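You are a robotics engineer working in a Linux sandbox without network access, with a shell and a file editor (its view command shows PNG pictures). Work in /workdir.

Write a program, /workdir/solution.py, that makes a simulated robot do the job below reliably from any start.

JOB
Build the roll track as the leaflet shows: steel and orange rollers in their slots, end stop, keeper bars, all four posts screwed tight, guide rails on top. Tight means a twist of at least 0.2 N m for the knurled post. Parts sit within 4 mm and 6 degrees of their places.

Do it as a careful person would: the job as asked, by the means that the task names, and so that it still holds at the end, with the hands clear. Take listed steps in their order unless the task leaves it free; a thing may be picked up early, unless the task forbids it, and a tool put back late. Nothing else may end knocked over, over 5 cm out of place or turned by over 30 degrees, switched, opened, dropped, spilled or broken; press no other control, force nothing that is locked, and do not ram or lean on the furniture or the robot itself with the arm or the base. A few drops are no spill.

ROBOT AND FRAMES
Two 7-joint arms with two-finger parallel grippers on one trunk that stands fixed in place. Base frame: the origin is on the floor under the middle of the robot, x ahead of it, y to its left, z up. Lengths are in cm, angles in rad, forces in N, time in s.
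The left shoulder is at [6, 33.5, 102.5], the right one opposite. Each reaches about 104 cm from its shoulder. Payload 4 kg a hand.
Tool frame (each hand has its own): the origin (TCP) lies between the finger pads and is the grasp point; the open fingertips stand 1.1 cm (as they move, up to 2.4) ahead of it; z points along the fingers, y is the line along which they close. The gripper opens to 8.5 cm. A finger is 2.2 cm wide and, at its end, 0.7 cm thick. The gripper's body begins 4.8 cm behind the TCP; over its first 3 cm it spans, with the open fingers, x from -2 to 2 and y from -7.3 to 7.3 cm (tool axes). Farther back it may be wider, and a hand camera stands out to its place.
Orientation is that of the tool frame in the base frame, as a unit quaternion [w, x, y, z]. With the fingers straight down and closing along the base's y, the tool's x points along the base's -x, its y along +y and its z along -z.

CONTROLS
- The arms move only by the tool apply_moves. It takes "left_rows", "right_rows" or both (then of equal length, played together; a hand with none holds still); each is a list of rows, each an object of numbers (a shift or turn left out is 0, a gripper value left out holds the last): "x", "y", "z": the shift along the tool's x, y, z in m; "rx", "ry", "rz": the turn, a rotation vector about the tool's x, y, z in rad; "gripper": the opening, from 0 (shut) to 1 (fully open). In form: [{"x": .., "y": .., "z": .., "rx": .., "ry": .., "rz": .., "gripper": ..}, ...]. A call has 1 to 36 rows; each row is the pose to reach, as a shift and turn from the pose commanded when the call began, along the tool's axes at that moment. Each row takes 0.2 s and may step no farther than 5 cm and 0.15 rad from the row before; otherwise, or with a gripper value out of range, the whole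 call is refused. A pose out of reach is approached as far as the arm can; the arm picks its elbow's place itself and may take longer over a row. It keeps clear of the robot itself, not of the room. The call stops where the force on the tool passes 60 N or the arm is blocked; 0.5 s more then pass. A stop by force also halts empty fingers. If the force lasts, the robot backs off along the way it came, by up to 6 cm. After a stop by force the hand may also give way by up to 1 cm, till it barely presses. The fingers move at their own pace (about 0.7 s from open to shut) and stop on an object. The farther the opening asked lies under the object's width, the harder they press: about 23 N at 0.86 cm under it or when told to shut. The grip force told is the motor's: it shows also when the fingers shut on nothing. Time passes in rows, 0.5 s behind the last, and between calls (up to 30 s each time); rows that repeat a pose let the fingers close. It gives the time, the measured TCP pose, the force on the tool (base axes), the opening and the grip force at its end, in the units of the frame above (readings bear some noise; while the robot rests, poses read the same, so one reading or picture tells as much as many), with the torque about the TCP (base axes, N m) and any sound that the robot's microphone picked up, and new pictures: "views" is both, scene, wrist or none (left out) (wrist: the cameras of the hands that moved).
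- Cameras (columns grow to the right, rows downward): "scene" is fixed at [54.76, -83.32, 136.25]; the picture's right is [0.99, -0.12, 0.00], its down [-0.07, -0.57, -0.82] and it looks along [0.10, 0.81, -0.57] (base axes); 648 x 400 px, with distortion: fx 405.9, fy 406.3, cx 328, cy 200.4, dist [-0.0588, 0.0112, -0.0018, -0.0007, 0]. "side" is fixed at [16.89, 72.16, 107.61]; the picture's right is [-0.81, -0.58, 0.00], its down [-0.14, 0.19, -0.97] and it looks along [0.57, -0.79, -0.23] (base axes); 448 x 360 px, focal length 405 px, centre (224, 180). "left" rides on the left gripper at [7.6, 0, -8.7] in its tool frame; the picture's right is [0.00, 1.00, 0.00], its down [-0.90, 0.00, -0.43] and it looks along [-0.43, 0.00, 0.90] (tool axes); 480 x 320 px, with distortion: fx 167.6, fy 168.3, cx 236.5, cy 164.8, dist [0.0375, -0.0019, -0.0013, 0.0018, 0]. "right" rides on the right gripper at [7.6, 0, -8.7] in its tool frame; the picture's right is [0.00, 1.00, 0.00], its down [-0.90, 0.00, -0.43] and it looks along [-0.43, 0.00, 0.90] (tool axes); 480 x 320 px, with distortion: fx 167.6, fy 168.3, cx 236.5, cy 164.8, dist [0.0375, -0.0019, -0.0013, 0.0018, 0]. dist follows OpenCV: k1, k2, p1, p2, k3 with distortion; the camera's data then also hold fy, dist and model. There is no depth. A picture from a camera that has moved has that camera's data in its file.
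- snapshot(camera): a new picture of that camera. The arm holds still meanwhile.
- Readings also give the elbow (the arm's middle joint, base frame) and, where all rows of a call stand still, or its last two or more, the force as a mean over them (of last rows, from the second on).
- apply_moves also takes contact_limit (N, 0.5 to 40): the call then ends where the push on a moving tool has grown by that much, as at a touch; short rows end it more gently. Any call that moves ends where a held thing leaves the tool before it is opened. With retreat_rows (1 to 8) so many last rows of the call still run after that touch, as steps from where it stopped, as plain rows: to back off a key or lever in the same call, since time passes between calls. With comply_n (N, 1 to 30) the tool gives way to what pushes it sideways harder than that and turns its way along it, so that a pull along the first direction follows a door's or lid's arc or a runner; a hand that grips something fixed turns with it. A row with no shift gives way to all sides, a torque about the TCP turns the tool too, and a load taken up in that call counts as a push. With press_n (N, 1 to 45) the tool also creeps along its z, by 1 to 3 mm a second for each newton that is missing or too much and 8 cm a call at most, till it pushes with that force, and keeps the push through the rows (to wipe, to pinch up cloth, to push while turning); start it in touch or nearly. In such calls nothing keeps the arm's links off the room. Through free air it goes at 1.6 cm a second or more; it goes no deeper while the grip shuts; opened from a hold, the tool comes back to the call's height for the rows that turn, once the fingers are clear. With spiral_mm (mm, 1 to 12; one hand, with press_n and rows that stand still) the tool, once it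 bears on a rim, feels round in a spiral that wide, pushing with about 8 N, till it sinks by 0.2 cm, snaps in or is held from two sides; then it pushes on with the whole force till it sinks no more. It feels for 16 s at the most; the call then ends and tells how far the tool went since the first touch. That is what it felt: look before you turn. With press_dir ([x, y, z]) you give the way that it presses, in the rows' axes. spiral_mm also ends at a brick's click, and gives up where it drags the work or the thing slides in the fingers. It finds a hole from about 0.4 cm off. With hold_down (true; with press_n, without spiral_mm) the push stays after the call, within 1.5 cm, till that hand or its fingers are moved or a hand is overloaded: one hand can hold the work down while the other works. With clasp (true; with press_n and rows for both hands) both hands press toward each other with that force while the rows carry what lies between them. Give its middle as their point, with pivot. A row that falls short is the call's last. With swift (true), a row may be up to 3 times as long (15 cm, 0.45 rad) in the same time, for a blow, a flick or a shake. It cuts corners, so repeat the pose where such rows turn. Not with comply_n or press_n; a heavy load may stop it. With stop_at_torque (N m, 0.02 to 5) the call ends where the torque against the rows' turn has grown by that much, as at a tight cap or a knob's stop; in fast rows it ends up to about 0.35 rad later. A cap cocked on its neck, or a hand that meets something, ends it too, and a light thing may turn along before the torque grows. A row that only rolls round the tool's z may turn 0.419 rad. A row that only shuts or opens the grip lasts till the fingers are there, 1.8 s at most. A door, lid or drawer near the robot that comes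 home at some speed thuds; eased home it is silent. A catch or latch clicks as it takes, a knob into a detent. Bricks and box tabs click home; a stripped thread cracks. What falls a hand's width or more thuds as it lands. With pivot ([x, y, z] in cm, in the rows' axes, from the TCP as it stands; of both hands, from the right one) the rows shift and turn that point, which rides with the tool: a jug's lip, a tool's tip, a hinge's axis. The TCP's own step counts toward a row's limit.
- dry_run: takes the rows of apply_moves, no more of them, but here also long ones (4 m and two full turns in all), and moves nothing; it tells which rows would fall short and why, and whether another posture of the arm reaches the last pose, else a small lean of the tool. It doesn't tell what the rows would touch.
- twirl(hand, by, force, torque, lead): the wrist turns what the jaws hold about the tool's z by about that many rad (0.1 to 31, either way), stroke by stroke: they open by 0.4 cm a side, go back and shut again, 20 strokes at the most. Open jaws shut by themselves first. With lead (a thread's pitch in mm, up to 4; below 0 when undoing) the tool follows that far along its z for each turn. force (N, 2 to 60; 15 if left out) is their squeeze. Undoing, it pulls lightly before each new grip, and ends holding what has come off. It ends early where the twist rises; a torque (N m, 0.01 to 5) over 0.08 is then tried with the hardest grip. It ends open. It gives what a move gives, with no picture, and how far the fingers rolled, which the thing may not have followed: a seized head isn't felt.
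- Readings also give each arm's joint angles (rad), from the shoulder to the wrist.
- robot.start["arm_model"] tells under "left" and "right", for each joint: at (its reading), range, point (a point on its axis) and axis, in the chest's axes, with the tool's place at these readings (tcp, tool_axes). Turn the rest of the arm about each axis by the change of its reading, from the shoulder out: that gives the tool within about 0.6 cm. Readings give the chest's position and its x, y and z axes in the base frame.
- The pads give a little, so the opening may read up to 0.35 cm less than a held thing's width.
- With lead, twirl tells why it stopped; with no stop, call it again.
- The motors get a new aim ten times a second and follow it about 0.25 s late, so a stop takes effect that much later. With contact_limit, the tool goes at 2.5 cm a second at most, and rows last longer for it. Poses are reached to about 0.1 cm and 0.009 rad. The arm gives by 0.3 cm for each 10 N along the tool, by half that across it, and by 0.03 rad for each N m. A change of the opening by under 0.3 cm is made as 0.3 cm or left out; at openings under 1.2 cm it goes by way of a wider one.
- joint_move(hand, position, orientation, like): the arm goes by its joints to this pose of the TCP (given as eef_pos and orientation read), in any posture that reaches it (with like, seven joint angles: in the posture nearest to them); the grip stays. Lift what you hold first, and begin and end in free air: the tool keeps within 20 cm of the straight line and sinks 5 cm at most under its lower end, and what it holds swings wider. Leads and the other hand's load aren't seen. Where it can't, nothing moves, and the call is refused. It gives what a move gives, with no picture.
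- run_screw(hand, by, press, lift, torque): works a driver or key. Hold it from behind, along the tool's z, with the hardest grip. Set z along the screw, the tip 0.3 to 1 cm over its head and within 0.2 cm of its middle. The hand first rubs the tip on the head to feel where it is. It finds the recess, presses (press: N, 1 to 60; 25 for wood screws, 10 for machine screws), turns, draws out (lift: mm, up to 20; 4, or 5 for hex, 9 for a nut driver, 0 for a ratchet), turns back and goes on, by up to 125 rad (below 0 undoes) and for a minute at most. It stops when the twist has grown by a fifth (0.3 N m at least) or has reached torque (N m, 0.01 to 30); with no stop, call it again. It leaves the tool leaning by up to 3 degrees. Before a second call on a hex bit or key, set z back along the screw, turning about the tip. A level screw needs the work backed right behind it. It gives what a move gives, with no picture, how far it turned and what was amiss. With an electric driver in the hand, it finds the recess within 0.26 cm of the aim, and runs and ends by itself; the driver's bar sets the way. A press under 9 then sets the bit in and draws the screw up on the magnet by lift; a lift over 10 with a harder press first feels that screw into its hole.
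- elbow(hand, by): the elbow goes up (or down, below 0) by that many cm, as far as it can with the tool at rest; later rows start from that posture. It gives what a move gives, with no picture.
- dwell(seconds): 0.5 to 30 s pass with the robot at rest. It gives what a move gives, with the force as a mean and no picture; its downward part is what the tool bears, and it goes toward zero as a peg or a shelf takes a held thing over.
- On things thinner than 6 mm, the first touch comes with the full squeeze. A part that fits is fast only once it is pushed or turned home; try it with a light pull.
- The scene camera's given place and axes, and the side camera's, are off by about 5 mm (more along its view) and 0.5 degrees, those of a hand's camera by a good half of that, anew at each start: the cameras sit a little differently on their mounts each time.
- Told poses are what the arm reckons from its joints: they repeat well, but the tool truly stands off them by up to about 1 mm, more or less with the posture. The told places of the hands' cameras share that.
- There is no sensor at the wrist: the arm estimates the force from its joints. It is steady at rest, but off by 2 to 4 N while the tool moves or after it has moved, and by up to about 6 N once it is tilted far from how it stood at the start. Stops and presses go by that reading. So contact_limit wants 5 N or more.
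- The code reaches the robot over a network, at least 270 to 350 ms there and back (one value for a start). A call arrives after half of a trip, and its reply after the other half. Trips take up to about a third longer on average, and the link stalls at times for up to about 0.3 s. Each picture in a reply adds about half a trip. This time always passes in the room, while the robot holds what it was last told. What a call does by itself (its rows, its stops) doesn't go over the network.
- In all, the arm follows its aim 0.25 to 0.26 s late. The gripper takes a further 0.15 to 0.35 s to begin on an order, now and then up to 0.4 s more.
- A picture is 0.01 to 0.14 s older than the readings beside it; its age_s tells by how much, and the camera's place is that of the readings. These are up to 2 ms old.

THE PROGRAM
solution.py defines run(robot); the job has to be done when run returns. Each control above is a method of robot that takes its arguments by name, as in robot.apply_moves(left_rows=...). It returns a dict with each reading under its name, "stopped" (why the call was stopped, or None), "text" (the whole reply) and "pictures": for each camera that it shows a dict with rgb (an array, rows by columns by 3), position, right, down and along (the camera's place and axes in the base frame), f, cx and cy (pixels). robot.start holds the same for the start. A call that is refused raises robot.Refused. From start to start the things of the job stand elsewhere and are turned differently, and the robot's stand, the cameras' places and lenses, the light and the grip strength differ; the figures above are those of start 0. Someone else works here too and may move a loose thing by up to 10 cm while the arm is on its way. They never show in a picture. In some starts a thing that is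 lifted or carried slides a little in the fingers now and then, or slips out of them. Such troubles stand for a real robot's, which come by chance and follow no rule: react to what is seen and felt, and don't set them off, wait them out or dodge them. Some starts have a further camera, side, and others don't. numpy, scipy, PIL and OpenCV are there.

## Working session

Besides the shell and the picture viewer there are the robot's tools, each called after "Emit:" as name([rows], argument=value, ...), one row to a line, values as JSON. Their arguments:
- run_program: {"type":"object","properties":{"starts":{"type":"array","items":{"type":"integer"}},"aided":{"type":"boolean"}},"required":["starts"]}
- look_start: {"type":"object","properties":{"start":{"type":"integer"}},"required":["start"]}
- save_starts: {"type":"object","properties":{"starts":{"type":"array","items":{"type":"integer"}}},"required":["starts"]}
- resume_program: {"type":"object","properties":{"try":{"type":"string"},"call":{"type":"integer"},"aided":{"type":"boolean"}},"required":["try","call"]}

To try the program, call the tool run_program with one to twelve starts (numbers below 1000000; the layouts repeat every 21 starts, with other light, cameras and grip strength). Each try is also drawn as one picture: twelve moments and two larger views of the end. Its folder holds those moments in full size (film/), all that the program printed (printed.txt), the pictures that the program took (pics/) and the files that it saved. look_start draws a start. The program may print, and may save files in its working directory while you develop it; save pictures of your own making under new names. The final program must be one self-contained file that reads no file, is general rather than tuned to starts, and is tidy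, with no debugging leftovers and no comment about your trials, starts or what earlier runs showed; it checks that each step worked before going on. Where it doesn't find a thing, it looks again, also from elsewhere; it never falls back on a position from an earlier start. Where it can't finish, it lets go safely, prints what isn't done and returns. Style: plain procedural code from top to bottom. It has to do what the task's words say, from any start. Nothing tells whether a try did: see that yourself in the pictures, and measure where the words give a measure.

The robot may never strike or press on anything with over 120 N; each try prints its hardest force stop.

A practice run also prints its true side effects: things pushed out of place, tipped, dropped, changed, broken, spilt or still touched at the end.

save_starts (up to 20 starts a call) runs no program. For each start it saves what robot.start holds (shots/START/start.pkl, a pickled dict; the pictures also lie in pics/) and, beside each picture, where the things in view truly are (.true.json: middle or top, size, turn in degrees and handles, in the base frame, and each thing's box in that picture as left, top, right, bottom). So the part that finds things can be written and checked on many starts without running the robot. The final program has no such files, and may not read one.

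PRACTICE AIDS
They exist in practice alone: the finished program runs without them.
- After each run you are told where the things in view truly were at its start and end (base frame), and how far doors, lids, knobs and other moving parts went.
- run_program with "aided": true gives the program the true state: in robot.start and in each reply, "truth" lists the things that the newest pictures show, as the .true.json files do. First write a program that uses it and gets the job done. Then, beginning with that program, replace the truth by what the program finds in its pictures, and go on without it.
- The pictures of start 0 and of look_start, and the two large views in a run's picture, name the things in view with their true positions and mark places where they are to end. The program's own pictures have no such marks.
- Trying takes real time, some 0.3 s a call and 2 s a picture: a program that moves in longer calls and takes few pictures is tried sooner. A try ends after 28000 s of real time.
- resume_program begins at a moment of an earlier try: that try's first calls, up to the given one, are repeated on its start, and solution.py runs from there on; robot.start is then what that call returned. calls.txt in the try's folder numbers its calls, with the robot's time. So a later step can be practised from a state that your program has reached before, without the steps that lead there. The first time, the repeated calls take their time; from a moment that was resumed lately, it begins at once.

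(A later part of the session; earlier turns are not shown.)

Emit:
run_program(starts=[1,2,15,17])

```text
start 1: the program ran to its end; ended at 1200 s after 326 calls; force stops 0; side effects: none; picture: runs/011_start1/film.png
truly, at the start (base frame, cm): track frame middle [76.4, -1.2, 77.3], turned -81.0 degrees; steel roller middle [75.3, 26.9, 76.4], turned -99.0 degrees; steel roller middle [77.2, -30.1, 76.4], turned -90.0 degrees; rubber brake roller middle [77.5, 40.7, 76.4], turned -99.0 degrees; steel roller middle [77.1, -23.1, 76.4], turned -90.0 degrees; rubber brake roller middle [76.4, 33.8, 76.4], turned -99.0 degrees; end stop middle [76.1, -40.2, 76.5], turned -64.0 degrees; keeper bar middle [61.4, 13.7, 74.4], turned -90.0 degrees; guide rail middle [56.8, 14.1, 74.6], turned -84.0 degrees; keeper bar middle [61.5, -14.7, 74.4], turned -96.0 degrees; guide rail middle [54.9, -16.4, 74.6], turned -92.0 degrees; knurled post middle [55.9, 32.2, 77.0], turned -72.0 degrees; knurled post middle [64.0, -38.7, 77.0], turned -74.0 degrees; knurled post middle [62.9, 34.9, 77.0], turned -67.0 degrees; knurled post middle [61.5, -31.7, 77.0], turned -69.0 degrees; long roller rack middle [76.4, 33.9, 74.5], turned -99.0 degrees
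truly, at the end (base frame, cm): track frame middle [62.4, -1.7, 77.3], turned -91.0 degrees; steel roller middle [62.5, 10.5, 78.0], turned -91.0 degrees; steel roller middle [62.3, -5.7, 78.0], turned -91.0 degrees; rubber brake roller middle [62.2, -11.1, 78.0], turned -91.0 degrees; steel roller middle [62.5, 5.1, 78.0], turned -91.0 degrees; rubber brake roller middle [62.4, -0.3, 78.0], turned -91.0 degrees; end stop middle [62.1, -15.6, 79.5], turned -91.0 degrees; keeper bar middle [69.5, -0.5, 78.9], turned -91.0 degrees; guide rail middle [69.4, -0.4, 84.5], turned -91.0 degrees; keeper bar middle [55.3, -0.2, 78.9], turned -91.0 degrees; guide rail middle [55.2, -0.2, 84.4], turned -91.0 degrees; knurled post middle [69.7, 7.7, 82.6], turned 138.0 degrees; knurled post middle [55.2, -8.3, 82.4], turned -40.0 degrees; knurled post middle [55.5, 7.9, 82.4], turned -125.0 degrees; knurled post middle [69.4, -8.5, 82.4], turned -30.0 degrees; long roller rack middle [76.4, 34.0, 74.5], turned -99.0 degrees

start 2: the program ran to its end; ended at 1237 s after 323 calls; force stops 0; side effects: none; picture: runs/011_start2/film.png
truly, at the start (base frame, cm): track frame middle [76.3, -0.2, 77.3], turned -82.0 degrees; steel roller middle [76.7, 22.1, 76.4], turned -92.0 degrees; steel roller middle [76.3, -28.8, 76.4], turned -99.0 degrees; rubber brake roller middle [77.1, 36.1, 76.4], turned -92.0 degrees; steel roller middle [77.4, -21.9, 76.4], turned -99.0 degrees; rubber brake roller middle [76.9, 29.1, 76.4], turned -92.0 degrees; end stop middle [73.4, -36.7, 76.5], turned -100.0 degrees; keeper bar middle [61.0, 15.1, 74.4], turned -86.0 degrees; guide rail middle [55.3, 17.8, 74.6], turned -83.0 degrees; keeper bar middle [62.0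, -15.1, 74.4], turned -98.0 degrees; guide rail middle [54.1, -11.7, 74.6], turned -88.0 degrees; knurled post middle [66.0, 22.1, 77.0], turned -89.0 degrees; knurled post middle [57.3, -36.0, 77.0], turned -105.0 degrees; knurled post middle [64.1, 35.7, 77.0], turned -92.0 degrees; knurled post middle [64.3, -36.5, 77.0], turned -59.0 degrees
truly, at the end (base frame, cm): track frame middle [62.5, -0.7, 77.3], turned -91.0 degrees; steel roller middle [62.5, 11.5, 78.0], turned -91.0 degrees; steel roller middle [62.3, -4.7, 78.0], turned -91.0 degrees; rubber brake roller middle [62.3, -10.1, 78.0], turned -90.0 degrees; steel roller middle [62.5, 6.0, 78.0], turned -91.0 degrees; rubber brake roller middle [62.5, 0.7, 78.0], turned -91.0 degrees; end stop middle [62.2, -14.6, 79.5], turned -91.0 degrees; keeper bar middle [69.6, 0.5, 78.9], turned -91.0 degrees; guide rail middle [69.5, 0.6, 84.5], turned -91.0 degrees; keeper bar middle [55.4, 0.8, 78.9], turned -91.0 degrees; guide rail middle [55.4, 0.8, 84.4], turned -91.0 degrees; knurled post middle [69.7, 8.7, 82.6], turned 122.0 degrees; knurled post middle [69.5, -7.5, 82.4], turned -69.0 degrees; knurled post middle [55.5, 8.9, 82.4], turned -142.0 degrees; knurled post middle [55.3, -7.3, 82.4], turned -27.0 degrees; long roller rack middle [76.9, 29.0, 74.5], turned -92.0 degrees

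start 15: the program ran to its end; ended at 1187 s after 303 calls; force stops 0; side effects: none; picture: runs/011_start15/film.png
truly, at the start (base frame, cm): track frame middle [71.6, 2.2, 77.3], turned -89.0 degrees; steel roller middle [74.4, 24.6, 76.4], turned -104.0 degrees; steel roller middle [77.5, -28.7, 76.4], turned -77.0 degrees; rubber brake roller middle [77.8, 38.2, 76.4], turned -104.0 degrees; steel roller middle [75.9, -21.9, 76.4], turned -77.0 degrees; rubber brake roller middle [76.1, 31.4, 76.4], turned -104.0 degrees; end stop middle [75.9, -41.5, 76.5], turned -59.0 degrees; keeper bar middle [59.9, 16.4, 74.4], turned -91.0 degrees; guide rail middle [56.2, 14.9, 74.6], turned -91.0 degrees; keeper bar middle [60.1, -13.0, 74.4], turned -90.0 degrees; guide rail middle [54.9, -13.5, 74.6], turned -95.0 degrees; knurled post middle [55.1, 35.2, 77.0], turned -104.0 degrees; knurled post middle [59.0, -31.8, 77.0], turned -90.0 degrees; knurled post middle [64.4, 34.6, 77.0], turned -60.0 degrees; knurled post middle [66.5, -30.5, 77.0], turned -92.0 degrees; long roller rack middle [76.2, 31.6, 74.5], turned -104.0 degrees
truly, at the end (base frame, cm): track frame middle [61.6, 1.6, 77.3], turned -89.0 degrees; steel roller middle [61.3, 13.8, 78.0], turned -89.0 degrees; steel roller middle [61.7, -2.4, 78.0], turned -89.0 degrees; rubber brake roller middle [61.9, -7.8, 78.0], turned -89.0 degrees; steel roller middle [61.5, 8.4, 78.0], turned -89.0 degrees; rubber brake roller middle [61.6, 3.0, 78.0], turned -89.0 degrees; end stop middle [62.0, -12.2, 79.5], turned -89.0 degrees; keeper bar middle [68.7, 3.2, 78.9], turned -89.0 degrees; guide rail middle [68.7, 3.1, 84.5], turned -89.0 degrees; keeper bar middle [54.4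, 2.9, 78.9], turned -89.0 degrees; guide rail middle [66.0, -61.0, 74.6], turned 180.0 degrees; knurled post middle [54.3, 11.0, 82.4], turned -160.0 degrees; knurled post middle [54.7, -5.2, 82.4], turned -64.0 degrees; knurled post middle [68.5, 11.3, 82.6], turned 159.0 degrees; knurled post middle [68.9, -4.9, 82.4], turned -63.0 degrees; short roller rack middle [76.6, -25.1, 74.5], turned -77.0 degrees
^^^^^
  File "solution.py", line 959, in one
    def one(kind, seat, hover, end): fit_part(nearest(kind, seat), seat, hover, end, list(SIDE))
                                     ~~~~~~~~^^^^^^^^^^^^^^^^^^^^^^^^^^^^^^^^^^^^^^^^^^^^^^^^^^^
  File "solution.py", line 872, in fit_part
    hand = bring(part, seat, hover, hands)
  File "solution.py", line 834, in bring
    hand = pick(part, hands)
  File "solution.py", line 699, in pick
    hand = grasp(part, hands)
  File "solution.py", line 680, in grasp
    raise RuntimeError("the %s is lost" % part["kind"])
RuntimeError: the guide rail is lost

start 17: the program ran to its end; ended at 978 s after 279 calls; force stops 0; side effects: none; picture: runs/011_start17/film.png
truly, at the start (base frame, cm): track frame middle [75.9, 0.9, 77.3], turned -76.0 degrees; steel roller middle [72.8, 24.3, 76.4], turned -103.0 degrees; steel roller middle [78.1, -29.4, 76.4], turned -76.0 degrees; rubber brake roller middle [75.9, 37.9, 76.4], turned -103.0 degrees; steel roller middle [76.4, -22.6, 76.4], turned -76.0 degrees; rubber brake roller middle [74.4, 31.1, 76.4], turned -103.0 degrees; end stop middle [70.8, -41.6, 76.5], turned -104.0 degrees; keeper bar middle [61.4, 15.8, 74.4], turned -91.0 degrees; guide rail middle [54.9, 14.3, 74.6], turned -87.0 degrees; keeper bar middle [60.5, -14.4, 74.4], turned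 -94.0 degrees; guide rail middle [53.8, -17.6, 74.6], turned -91.0 degrees; knurled post middle [63.2, 38.9, 77.0], turned -117.0 degrees; knurled post middle [57.0, -35.0, 77.0], turned -76.0 degrees; knurled post middle [61.7, 31.4, 77.0], turned -91.0 degrees; knurled post middle [64.6, -32.7, 77.0], turned -88.0 degrees; short roller rack middle [77.2, -25.8, 74.5], turned -76.0 degrees
truly, at the end (base frame, cm): track frame middle [62.0, 0.3, 77.3], turned -90.0 degrees; steel roller middle [62.1, 12.4, 78.0], turned -90.0 degrees; steel roller middle [62.0, -3.7, 78.0], turned -90.0 degrees; rubber brake roller middle [62.0, -9.1, 78.0], turned -90.0 degrees; steel roller middle [62.0, 7.1, 78.0], turned -90.0 degrees; rubber brake roller middle [61.8, 1.6, 78.0], turned -90.0 degrees; end stop middle [62.0, -13.6, 79.5], turned -90.0 degrees; keeper bar middle [69.2, 1.7, 78.9], turned -90.0 degrees; guide rail middle [66.1, 61.2, 74.6], turned 0.0 degrees; keeper bar middle [54.9, 1.7, 78.9], turned -90.0 degrees; guide rail middle [66.1, -61.0, 74.6], turned -180.0 degrees; knurled post middle [54.9, 9.8, 82.4], turned -174.0 degrees; knurled post middle [57.0, -35.0, 77.0], turned -76.0 degrees; knurled post middle [69.1, 9.8, 82.6], turned 124.0 degrees; knurled post middle [69.1, -6.4, 82.4], turned -60.0 degrees; short roller rack middle [77.2, -25.8, 74.5], turned -76.0 degrees
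mbda>
    for x in STUDS: yield 'post', lambda: screw_post(nearest('post', flat(x, y, 5.4)), flat(x, y, 5.4))
                                          ~~~~~~~~~~^^^^^^^^^^^^^^^^^^^^^^^^^^^^^^^^^^^^^^^^^^^^^^^^^^^
  File "solution.py", line 888, in screw_post
    hand = bring(part, seat, 1.8, list(SIDE))
  File "solution.py", line 834, in bring
    hand = pick(part, hands)
  File "solution.py", line 699, in pick
    hand = grasp(part, hands)
  File "solution.py", line 691, in grasp
    raise RuntimeError("the %s could not be gripped" % part["kind"])
RuntimeError: the post could not be gripped
```

```bash
cd /workdir; sed -n '/step 13/,$p' runs/011_start1/log.txt | grep -v "^plan\|^ #.*apply_moves \+[lr]\|'views'\|force on the tool changed\|^loose" | sed 's/stopped in row . (.* hand)://; s/the commanded pose is now the measured one//' | cut -c1-260; sed -n '/step 21/,$p' runs/011_start1/log.txt | cut -c1-250
```

```text
== step 13 keeper after call 172
track keeper bar 0.95 [-0.08 -0.    0.  ] 0.08
 #177 395s apply_moves {'contact_limit': 8} l n21 [65.46, 54.96, 76.75] F[-1.6, 2.8, 0.6] w3.20 
grip keeper bar 0.9 [-0.17  0.   -0.02] [ 0.    0.01 -0.03]
frame 0.7 [-0.02  0.21 -0.02] 0.05
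grip keeper bar 0.93 [-0.16 -0.01 -0.02] [ 0.    0.01 -0.04]
frame 0.71 [-0.01 -0.   -0.02] 0.03
lined [-0.006 -0.065 -0.049] [0.0032 0.0027 0.0031]
 #186 413s apply_moves {'contact_limit': 6} l n6 [69.2, -0.04, 82.45] F[-1.2, 2.3, 0.2] w1.61 
lowered 1.16 [-1.2, 2.3, 0.2]
 #190 421s apply_moves {'contact_limit': 12} l n10 [69.27, 0.09, 81.94] F[-3.2, 2.1, 0.3] w0.00 
tamped 0.05
frame 0.73 [0.01 0.01 0.02] -0.02
track keeper bar 0.92 [ 0.   -0.05  0.  ] 0.1
== step 14 keeper after call 192
track keeper bar 0.95 [-0.04  0.01  0.  ] 0.24
 #197 439s apply_moves {'contact_limit': 8} r n21 [65.5, -54.99, 76.8] F[-0.4, -0.2, 1.3] w3.25 
grip keeper bar 0.83 [-0.02  0.04 -0.01] [-0.    0.   -0.08]
frame 0.83 [-0.01 -0.2   0.  ] 0.21
grip keeper bar 0.91 [ 0.02  0.08 -0.02] [-0.    0.01 -0.  ]
frame 0.85 [-0.    0.01  0.02] 0.01
lined [-0.021 -0.08   0.001] [0.0063 0.0048 0.001 ]
 #206 456s apply_moves {'contact_limit': 6} r n7 [55.05, -0.75, 82.5] F[-1.6, 0.9, -2.1] w1.61 
lowered 1.15 [-1.6, 0.9, -2.1]
 #210 463s apply_moves {'contact_limit': 12} r n10 [55.05, -0.72, 81.95] F[-0.5, 1.1, -0.9] w0.00 
tamped 0.02
frame 0.87 [ 0.02 -0.02 -0.02] -0.07
track keeper bar 0.91 [0.05 0.02 0.  ] -0.17
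== step 15 post after call 212
track post 0.7 [ 0.06 -0.01 -0.  ] 0.02
 #217 480s apply_moves {'contact_limit': 8} l n20 [55.97, 32.19, 76.9] F[-2.2, 1.3, 0.7] w4.21 
grip post 0.88 [-0.16  0.03 -0.  ] [-0.01 -0.   -0.  ]
frame 0.68 [-0.02  0.18  0.02] -0.07
grip post 0.88 [-0.2   0.05 -0.  ] [-0.   -0.   -0.01]
frame 0.64 [-0.    0.02 -0.01] 0.02
lined [ 0.014  0.012 -0.012] [-0.0078 -0.0003  0.0014]
 #225 503s apply_moves {'press_n': 8, 'spiral_mm': 3} l n3 [69.37, 7.7, 82.76] F[-0.4, 0.5, 2.9] w2.55  it sank and bears again, or is held from two sides; 
   TEXT the left tool went since the first touch: [0.0, 0.04, -0.08] |  it sank and bears again, or is held from two sides; 
spiral 0.36
 #226 564s twirl {'by': 15, 'lead': 1.0, 'torque': 0.35} l n0 [69.41, 7.69, 82.5] F[-3.5, 0.3, -0.7] w3.93 
   TEXT fingers rolled: 14.312 | strokes: 6
twirl 0.1 {'stopped': None, 'clock': 564.4, 'fingers rolled': 14.312, 'strokes': 6, 'pictures': {}}
frame 0.77 [-0.01  0.09 -0.03] -0.03
track post 0.85 [ 0.08 -0.01  0.  ] -0.0
== step 16 post after call 229
track post 0.64 [ 0.04 -0.   -0.  ] -1.48
 #234 588s apply_moves {'contact_limit': 8} r n27 [61.44, -31.72, 76.96] F[-1.2, 0.5, 0.7] w4.24 
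grip post 0.47 [-0.06  0.   -0.  ] [ 0. -0.  0.]
frame 0.62 [-0.   -0.29  0.02] -0.06
grip post 0.48 [-0.05  0.   -0.01] [ 0. -0. -0.]
frame 0.62 [0.04 0.02 0.02] 0.02
lined [-0.028 -0.021 -0.045] [0.0007 0.0011 0.0025]
 #243 621s apply_moves {'press_n': 8, 'spiral_mm': 3} r n3 [69.09, -8.59, 82.74] F[-0.2, 7.3, 6.1] w2.55 
   TEXT the right tool went since the first touch: [-0.02, -0.02, -0.19]
spiral 0.26
 #244 684s twirl {'by': 15, 'lead': 1.0, 'torque': 0.35} r n0 [69.13, -8.58, 82.47] F[-0.3, 0.9, -0.7] w3.93 
   TEXT fingers rolled: 14.992 | strokes: 6
twirl -0.0 {'stopped': None, 'clock': 683.5, 'fingers rolled': 14.992, 'strokes': 6, 'pictures': {}}
 #245 743s twirl {'by': 15, 'lead': 1.0, 'torque': 0.35} r n0 [69.11, -8.55, 82.22] F[-0.7, -0.2, -0.2] w4.00 the twist at the wrist rose to the torque asked for
   TEXT fingers rolled: 10.629 | strokes: 6 | stopped: the twist at the wrist rose to the torque asked for
twirl -0.25 {'stopped': 'the twist at the wrist rose to the torque asked for', 'clock': 742.8, 'fingers rolled': 10.629, 'strokes': 6, 'pictures': {}}
frame 0.7 [-0.13 -0.1  -0.  ] 0.08
track post 0.79 [-0.03  0.02 -0.  ] 0.02
== step 17 post after call 248
track post 0.65 [ 0.02  0.01 -0.  ] 0.05
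 #253 766s apply_moves {'contact_limit': 8} l n27 [62.93, 34.98, 76.89] F[-1.4, 0.1, 2.2] w4.24 
grip post 0.88 [-0.12 -0.04  0.01] [-0.01 -0.01  0.  ]
frame 0.81 [ 0.06  0.21 -0.02] -0.07
grip post 0.88 [-0.11 -0.03 -0.  ] [-0.01 -0.    0.  ]
frame 0.75 [ 0.02  0.01 -0.02] 0.0
lined [-0.046  0.027 -0.036] [0.0022 0.0033 0.0037]
 #262 792s apply_moves {'press_n': 8, 'spiral_mm': 3} l n3 [55.19, 7.97, 82.78] F[-2.4, 1.8, 2.0] w2.60  it sank and bears again, or is held from two sides; 
   TEXT the left tool went since the first touch: [0.0, 0.02, -0.09] |  it sank and bears again, or is held from two sides; 
spiral 0.35
 #263 854s twirl {'by': 15, 'lead': 1.0, 'torque': 0.35} l n0 [55.19, 7.92, 82.47] F[-0.9, 0.2, 1.0] w3.93 
   TEXT fingers rolled: 14.835 | strokes: 6
twirl 0.04 {'stopped': None, 'clock': 854.0, 'fingers rolled': 14.835, 'strokes': 6, 'pictures': {}}
 #264 924s twirl {'by': 15, 'lead': 1.0, 'torque': 0.35} l n0 [55.24, 7.92, 82.38] F[-1.0, 0.3, 0.0] w3.93 
   TEXT fingers rolled: 11.414 | strokes: 6
twirl -0.05 {'stopped': None, 'clock': 924.1, 'fingers rolled': 11.414, 'strokes': 6, 'pictures': {}}
frame 0.77 [-0.02  0.06 -0.02] 0.03
track post 0.85 [ 0.01 -0.01 -0.  ] -0.02
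== step 18 post after call 267
track post 0.7 [ 0.27 -0.17 -0.  ] 0.2
 #272 945s apply_moves {'contact_limit': 8} r n27 [64.19, -38.56, 77.04] F[-1.1, 2.7, 0.9] w4.32 
grip post 0.55 [-0.07  0.08  0.01] [ 0. -0.  0.]
frame 0.73 [ 0.06 -0.2   0.02] 0.03
grip post 0.56 [-0.1   0.08 -0.  ] [-0.  0.  0.]
frame 0.74 [ 0.   -0.01  0.01] 0.1
lined [-0.029 -0.006 -0.006] [0.0008 0.0044 0.0016]
 #281 967s apply_moves {'press_n': 8, 'spiral_mm': 3} r n3 [54.89, -8.02, 82.89] F[-0.4, 1.0, -0.3] w2.55  it sank and bears again, or is held from two sides; 
   TEXT the right tool went since the first touch: [-0.02, 0.37, -0.7] |  it sank and bears again, or is held from two sides; 
spiral 0.42
 #282 1029s twirl {'by': 15, 'lead': 1.0, 'torque': 0.35} r n0 [54.94, -8.34, 82.68] F[-1.1, 0.5, 0.8] w3.93 
   TEXT fingers rolled: 14.992 | strokes: 6
twirl 0.22 {'stopped': None, 'clock': 1029.1, 'fingers rolled': 14.992, 'strokes': 6, 'pictures': {}}
 #283 1089s twirl {'by': 15, 'lead': 1.0, 'torque': 0.35} r n0 [54.89, -8.33, 82.57] F[-0.9, 0.6, -0.5] w4.00 it turns too hard, or the strokes slip, at about 0.33 N m
   TEXT fingers rolled: 10.28 | strokes: 6 | stopped: it turns too hard, or the strokes slip, at about 0.33 N m
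twirl 0.11 {'stopped': 'it turns too hard, or the strokes slip, at about 0.33 N m', 'clock': 1088.6, 'fingers rolled': 10.28, 'strokes': 6, 'pictures': {}}
frame 0.76 [-0.11 -0.06 -0.01] -0.05
track post 0.77 [ 0.01 -0.02 -0.  ] -0.04
== step 19 rail after call 286
track guide rail 0.95 [0.03 0.03 0.  ] -0.01
 #291 1112s apply_moves {'contact_limit': 8} l n27 [65.62, 61.04, 76.81] F[0.5, 1.6, 1.2] w3.20 
grip guide rail 0.92 [-0.12 -0.05 -0.01] [-0.    0.01  0.32]
frame 0.63 [0.09 0.23 0.03] -0.14
grip guide rail 0.91 [-0.13 -0.04 -0.01] [-0.    0.01  0.31]
frame 0.61 [-0.02  0.02  0.01] 0.07
lined [-0.008  0.027 -0.043] [ 0.0007 -0.0032 -0.0004]
 #299 1131s apply_moves {'contact_limit': 6} l n10 [69.22, -0.08, 86.84] F[-0.3, 2.2, 3.5] w1.61 
lowered 0.09 [-0.3, 2.2, 3.5]
frame 0.7 [-0.02  0.   -0.  ] -0.05
track guide rail 0.94 [-0.    0.05  0.  ] -0.04
== step 20 rail after call 302
track guide rail 0.94 [-0.07 -0.01  0.  ] -0.22
 #307 1152s apply_moves {'contact_limit': 8} r n27 [65.56, -60.95, 76.83] F[-0.8, 0.1, 0.6] w3.20 
grip guide rail 0.9 [-0.    0.07 -0.01] [-0.    0.    0.26]
frame 0.87 [ 0.05 -0.19  0.05] -0.13
grip guide rail 0.87 [ 0.01  0.06 -0.01] [-0.    0.    0.21]
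frame 0.87 [-0.02 -0.01  0.03] -0.07
lined [ 0.032 -0.029 -0.017] [0.0038 0.0027 0.0008]
 #315 1170s apply_moves {'contact_limit': 6} r n10 [54.98, -0.59, 86.81] F[-1.7, 1.8, 0.5] w1.61 
lowered -0.04 [-1.7, 1.8, 0.5]
frame 0.89 [0.   0.02 0.01] 0.07
track guide rail 0.93 [-0.01 -0.14 -0.  ] -0.13
== step 21 back after call 318
frame 0.81 [ 0.   -0.08 -0.04] 0.03
 #321 1188s apply_moves {'contact_limit': 8} r n26 [50.97, -1.6, 77.56] F[-1.9, -0.5, 0.0] w7.05 
frame 0.09 [0.54 0.05 0.  ] 0.2
== step 21 back after call 318
 #319 1180s apply_moves  r n17 [50.96, -1.56, 90.31] F[-1.6, -0.8, -1.3] w7.05 
 #320 1181s apply_moves {'views': 'wrist'} r n1 [50.98, -1.57, 90.32] F[-1.4, -0.6, -1.4] w7.05 
frame 0.81 [ 0.   -0.08 -0.04] 0.03
 #321 1188s apply_moves {'contact_limit': 8} r n26 [50.97, -1.6, 77.56] F[-1.9, -0.5, 0.0] w7.05 
 #322 1190s apply_moves {'contact_limit': 40} r n27 [52.76, -1.33, 77.57] F[-1.6, -0.7, -0.2] w7.57 stopped in row 10 (right hand): the force on the tool changed by as much as was asked; the commanded pose now lies on the row's line, as far along as 
   TEXT stopped in row 10 (right hand): the force on the tool changed by as much as was asked; the commanded pose now lies on the row's line, as far along as the tool got
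 #323 1192s apply_moves  r n2 [50.81, -1.3, 77.6] F[-2.3, -0.4, -0.1] w7.05 
 #324 1194s apply_moves  r n9 [50.71, -1.27, 90.1] F[-1.1, 1.3, -0.5] w7.05 
 #325 1195s apply_moves {'views': 'wrist'} r n1 [50.71, -1.29, 90.05] F[-1.2, 1.3, -0.6] w7.05 
frame 0.09 [0.54 0.05 0.  ] 0.2
 #326 1200s apply_moves  r n14 [47.83, -42.11, 99.08] F[-0.5, 0.6, -0.1] w7.05 
```

```bash
cd /workdir; sed -n '/step 20/,/Traceback/p' runs/011_start15/log.txt | cut -c1-200;  sed -n '/step 18/,/Traceback/p' runs/011_start17/log.txt | grep -v TEXT| cut -c1-150 | head -32; for s in 1 2 15 17; do echo == $s; grep -h "^lowered\|^spiral\|^tamped" runs/011_start$s/log.txt | cut -d' ' -f1,2 | tr '\n' ' ' | sed 's/lowered/L/g'; echo; grep -h "fingers rolled:" runs/011_start$s/log.txt | cut -c25-; done; grep -h "^loose" runs/011_*/log.txt | awk '{print}' | sort -k2,2 | awk 'NR%6==0'
```

```text
== step 20 rail after call 300
plan guide rail right 99.0 3.2 [ 65.58 -61.    76.82] 0
 #301 1185s apply_moves  l n15 [47.85, 42.16, 99.17] F[-1.8, -0.4, -1.1] w2.28 
 #302 1186s apply_moves  r n27 [52.28, -18.74, 93.19] F[-1.2, -0.1, -2.0] w3.20  right hand out of reach, approached as far as the arm can
 #303 1187s apply_moves {'views': 'wrist'} r n1 [52.27, -18.72, 93.2] F[-1.2, 0.0, -2.0] w3.20 
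track guide rail 0.0 [0. 0. 0.] 0.0
find guide rail [] [ 66. -61.  74.]
Traceback (most recent call last):
== step 18 post after call 268
plan post right 8.15 4.2 [ 56.94 -35.06  77.  ] 45
 #269 962s apply_moves  l n24 [48.06, 42.15, 98.98] F[-0.1, 0.1, 0.2] w3.92 
 #270 964s apply_moves  r n20 [60.55, -20.12, 93.6] F[-3.0, 1.7, 1.9] w4.20  right hand out of reach, approached as far as the arm can
 #271 965s apply_moves {'views': 'wrist'} r n1 [60.55, -20.12, 93.6] F[-2.9, 1.7, 1.9] w4.20 
track post 0.76 [-0.    0.72  0.  ] -0.06
plan post right 7.49 4.2 [ 56.94 -34.34  77.  ] 45
plan post right 7.49 4.2 [ 56.94 -34.34  77.  ] 45
 #272 967s apply_moves  r n20 [60.41, -20.33, 93.6] F[-1.5, 2.1, 2.1] w4.20  right hand out of reach, approached as far as the arm can
 #273 968s apply_moves {'views': 'wrist'} r n1 [60.41, -20.33, 93.59] F[-1.4, 1.9, 2.1] w4.20 
track post 0.75 [-0.01  0.03 -0.  ] -0.03
plan post right 7.46 4.2 [ 56.94 -34.31  77.  ] 45
plan post right 7.46 4.2 [ 56.94 -34.31  77.  ] 45
 #274 970s apply_moves  r n20 [60.21, -20.5, 93.47] F[-1.4, 1.5, 2.4] w4.20  right hand out of reach, approached as far as the arm can
 #275 971s apply_moves {'views': 'wrist'} r n1 [60.21, -20.49, 93.48] F[-1.3, 1.6, 2.4] w4.20 
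track post 0.71 [-0.02  0.01 -0.  ] -0.04
plan post right 7.45 4.2 [ 56.92 -34.29  77.  ] 45
plan post right 7.45 4.2 [ 56.92 -34.29  77.  ] 45
 #276 973s apply_moves  r n20 [60.0, -20.73, 93.48] F[-1.8, 0.3, 2.3] w4.20  right hand out of reach, approached as far as the arm can
 #277 974s apply_moves {'views': 'wrist'} r n1 [60.01, -20.73, 93.47] F[-1.8, 0.3, 2.2] w4.20 
track post 0.72 [ 0.02 -0.07 -0.  ] 0.0
plan post right 7.51 4.2 [ 56.94 -34.36  77.  ] 45
plan post right 7.51 4.2 [ 56.94 -34.36  77.  ] 45
 #278 976s apply_moves  r n20 [59.79, -20.87, 93.47] F[-1.5, 0.6, 2.1] w4.20  right hand out of reach, approached as far as the arm can
 #279 977s apply_moves {'views': 'wrist'} r n1 [59.79, -20.88, 93.47] F[-1.5, 0.6, 2.0] w4.20 
track post 0.74 [-0.04  0.08  0.  ] 0.02
plan post right 7.44 4.2 [ 56.9  -34.28  77.  ] 45
Traceback (most recent call last):
== 1
L -0.02 L -0.05 L -0.04 L 0.01 L 0.07 L 0.03 L 1.16 tamped 0.05 L 1.15 tamped 0.02 spiral 0.36 spiral 0.26 spiral 0.35 spiral 0.42 L 0.09 L -0.04 
14.312 | strokes: 6
14.992 | strokes: 6
10.629 | strokes: 6 | stopped: the twist at the wrist rose to the torque asked for
14.835 | strokes: 6
11.414 | strokes: 6
14.992 | strokes: 6
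10.28 | strokes: 6 | stopped: it turns too hard, or the strokes slip, at about 0.33 N m
== 2
L 0.04 L -0.03 L -0.06 L -0.05 L -0.03 L -0.06 L 1.21 tamped 0.07 L 1.21 tamped -0.01 spiral 0.37 spiral 0.39 spiral 0.25 spiral 0.19 L 0.11 L -0.06 
14.312 | strokes: 6
14.992 | strokes: 6
12.27 | strokes: 7
14.835 | strokes: 6
10.437 | strokes: 6 | stopped: it turns too hard, or the strokes slip, at about 0.29 N m
14.992 | strokes: 6
9.966 | strokes: 6 | stopped: it turns too hard, or the strokes slip, at about 0.29 N m
== 15
L -0.02 L -0.06 L -0.06 L 0.01 L -0.01 L 0.0 L 1.21 tamped 0.02 L 1.2 tamped 0.09 spiral 0.3 spiral 0.36 spiral 0.48 spiral 0.38 L 0.16 
14.312 | strokes: 6
14.992 | strokes: 6
12.078 | strokes: 7
14.835 | strokes: 6
11.414 | strokes: 7
14.992 | strokes: 6
11.345 | strokes: 7
== 17
L -0.02 L 0.09 L -0.06 L -0.02 L -0.02 L -0.01 L 2.12 spiral 0.61 tamped 0.07 L 1.17 tamped 0.04 spiral 0.2 spiral 0.36 spiral 0.24 
14.312 | strokes: 6
14.992 | strokes: 6
14.137 | strokes: 6
14.835 | strokes: 6
11.711 | strokes: 6
loose end stop 0.8 [0.01 0.02 0.01] [ 0.03 -0.59 -0.03]
loose guide rail 0.9 [ 0.01  0.08 -0.35] [-0.02 -1.51  0.18]
loose guide rail 0.93 [-0.12  0.02  0.11] [-0.01  0.6   0.05]
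loose guide rail 0.93 [0.09 0.08 0.16] [ 0.03  0.22 -0.19]
loose keeper bar 0.83 [-0.37  0.13 -0.05] [ 0.    0.18 -0.11]
loose keeper bar 0.9 [ 0.21  0.14 -0.33] [-0.03 -0.97  0.24]
loose keeper bar 0.92 [ 0.08  0.04 -0.03] [ 0.03  1.78 -0.24]
loose keeper bar 0.93 [-0.18 -0.01 -0.3 ] [ 0.01  0.2  -0.05]
loose orange roller 0.78 [-0.07  0.1   0.04] [ 0.01  0.27 -0.01]
loose orange roller 0.87 [-0.1   0.03  0.09] [-0.06  0.05  0.21]
loose orange roller 0.91 [ 0.01 -0.11 -0.03] [ 0.02  0.02 -0.11]
loose post 0.67 [-0.13  0.03 -0.08] [ 0.15 -6.01 -0.01]
loose post 0.72 [-0.71  0.07  0.03] [-0.32 -6.07 -0.04]
loose post 0.84 [-0.    0.16  0.02] [-0.33 -1.92 -0.02]
loose post 0.87 [ 0.02 -0.02 -0.1 ] [-0.41 -1.12 -0.01]
loose post 0.88 [-0.19  0.06 -0.1 ] [-0.14 -1.39 -0.01]
loose steel roller 0.76 [ 0.12  0.06 -0.21] [-0.01 -0.88  0.05]
loose steel roller 0.82 [-0.   -0.07 -0.17] [ 0.04 -0.52 -0.23]
loose steel roller 0.85 [ 0.07  0.07 -0.22] [-0.02 -0.9   0.14]
loose steel roller 0.89 [-0.03 -0.05 -0.17] [-0.01 -0.37 -0.01]
```

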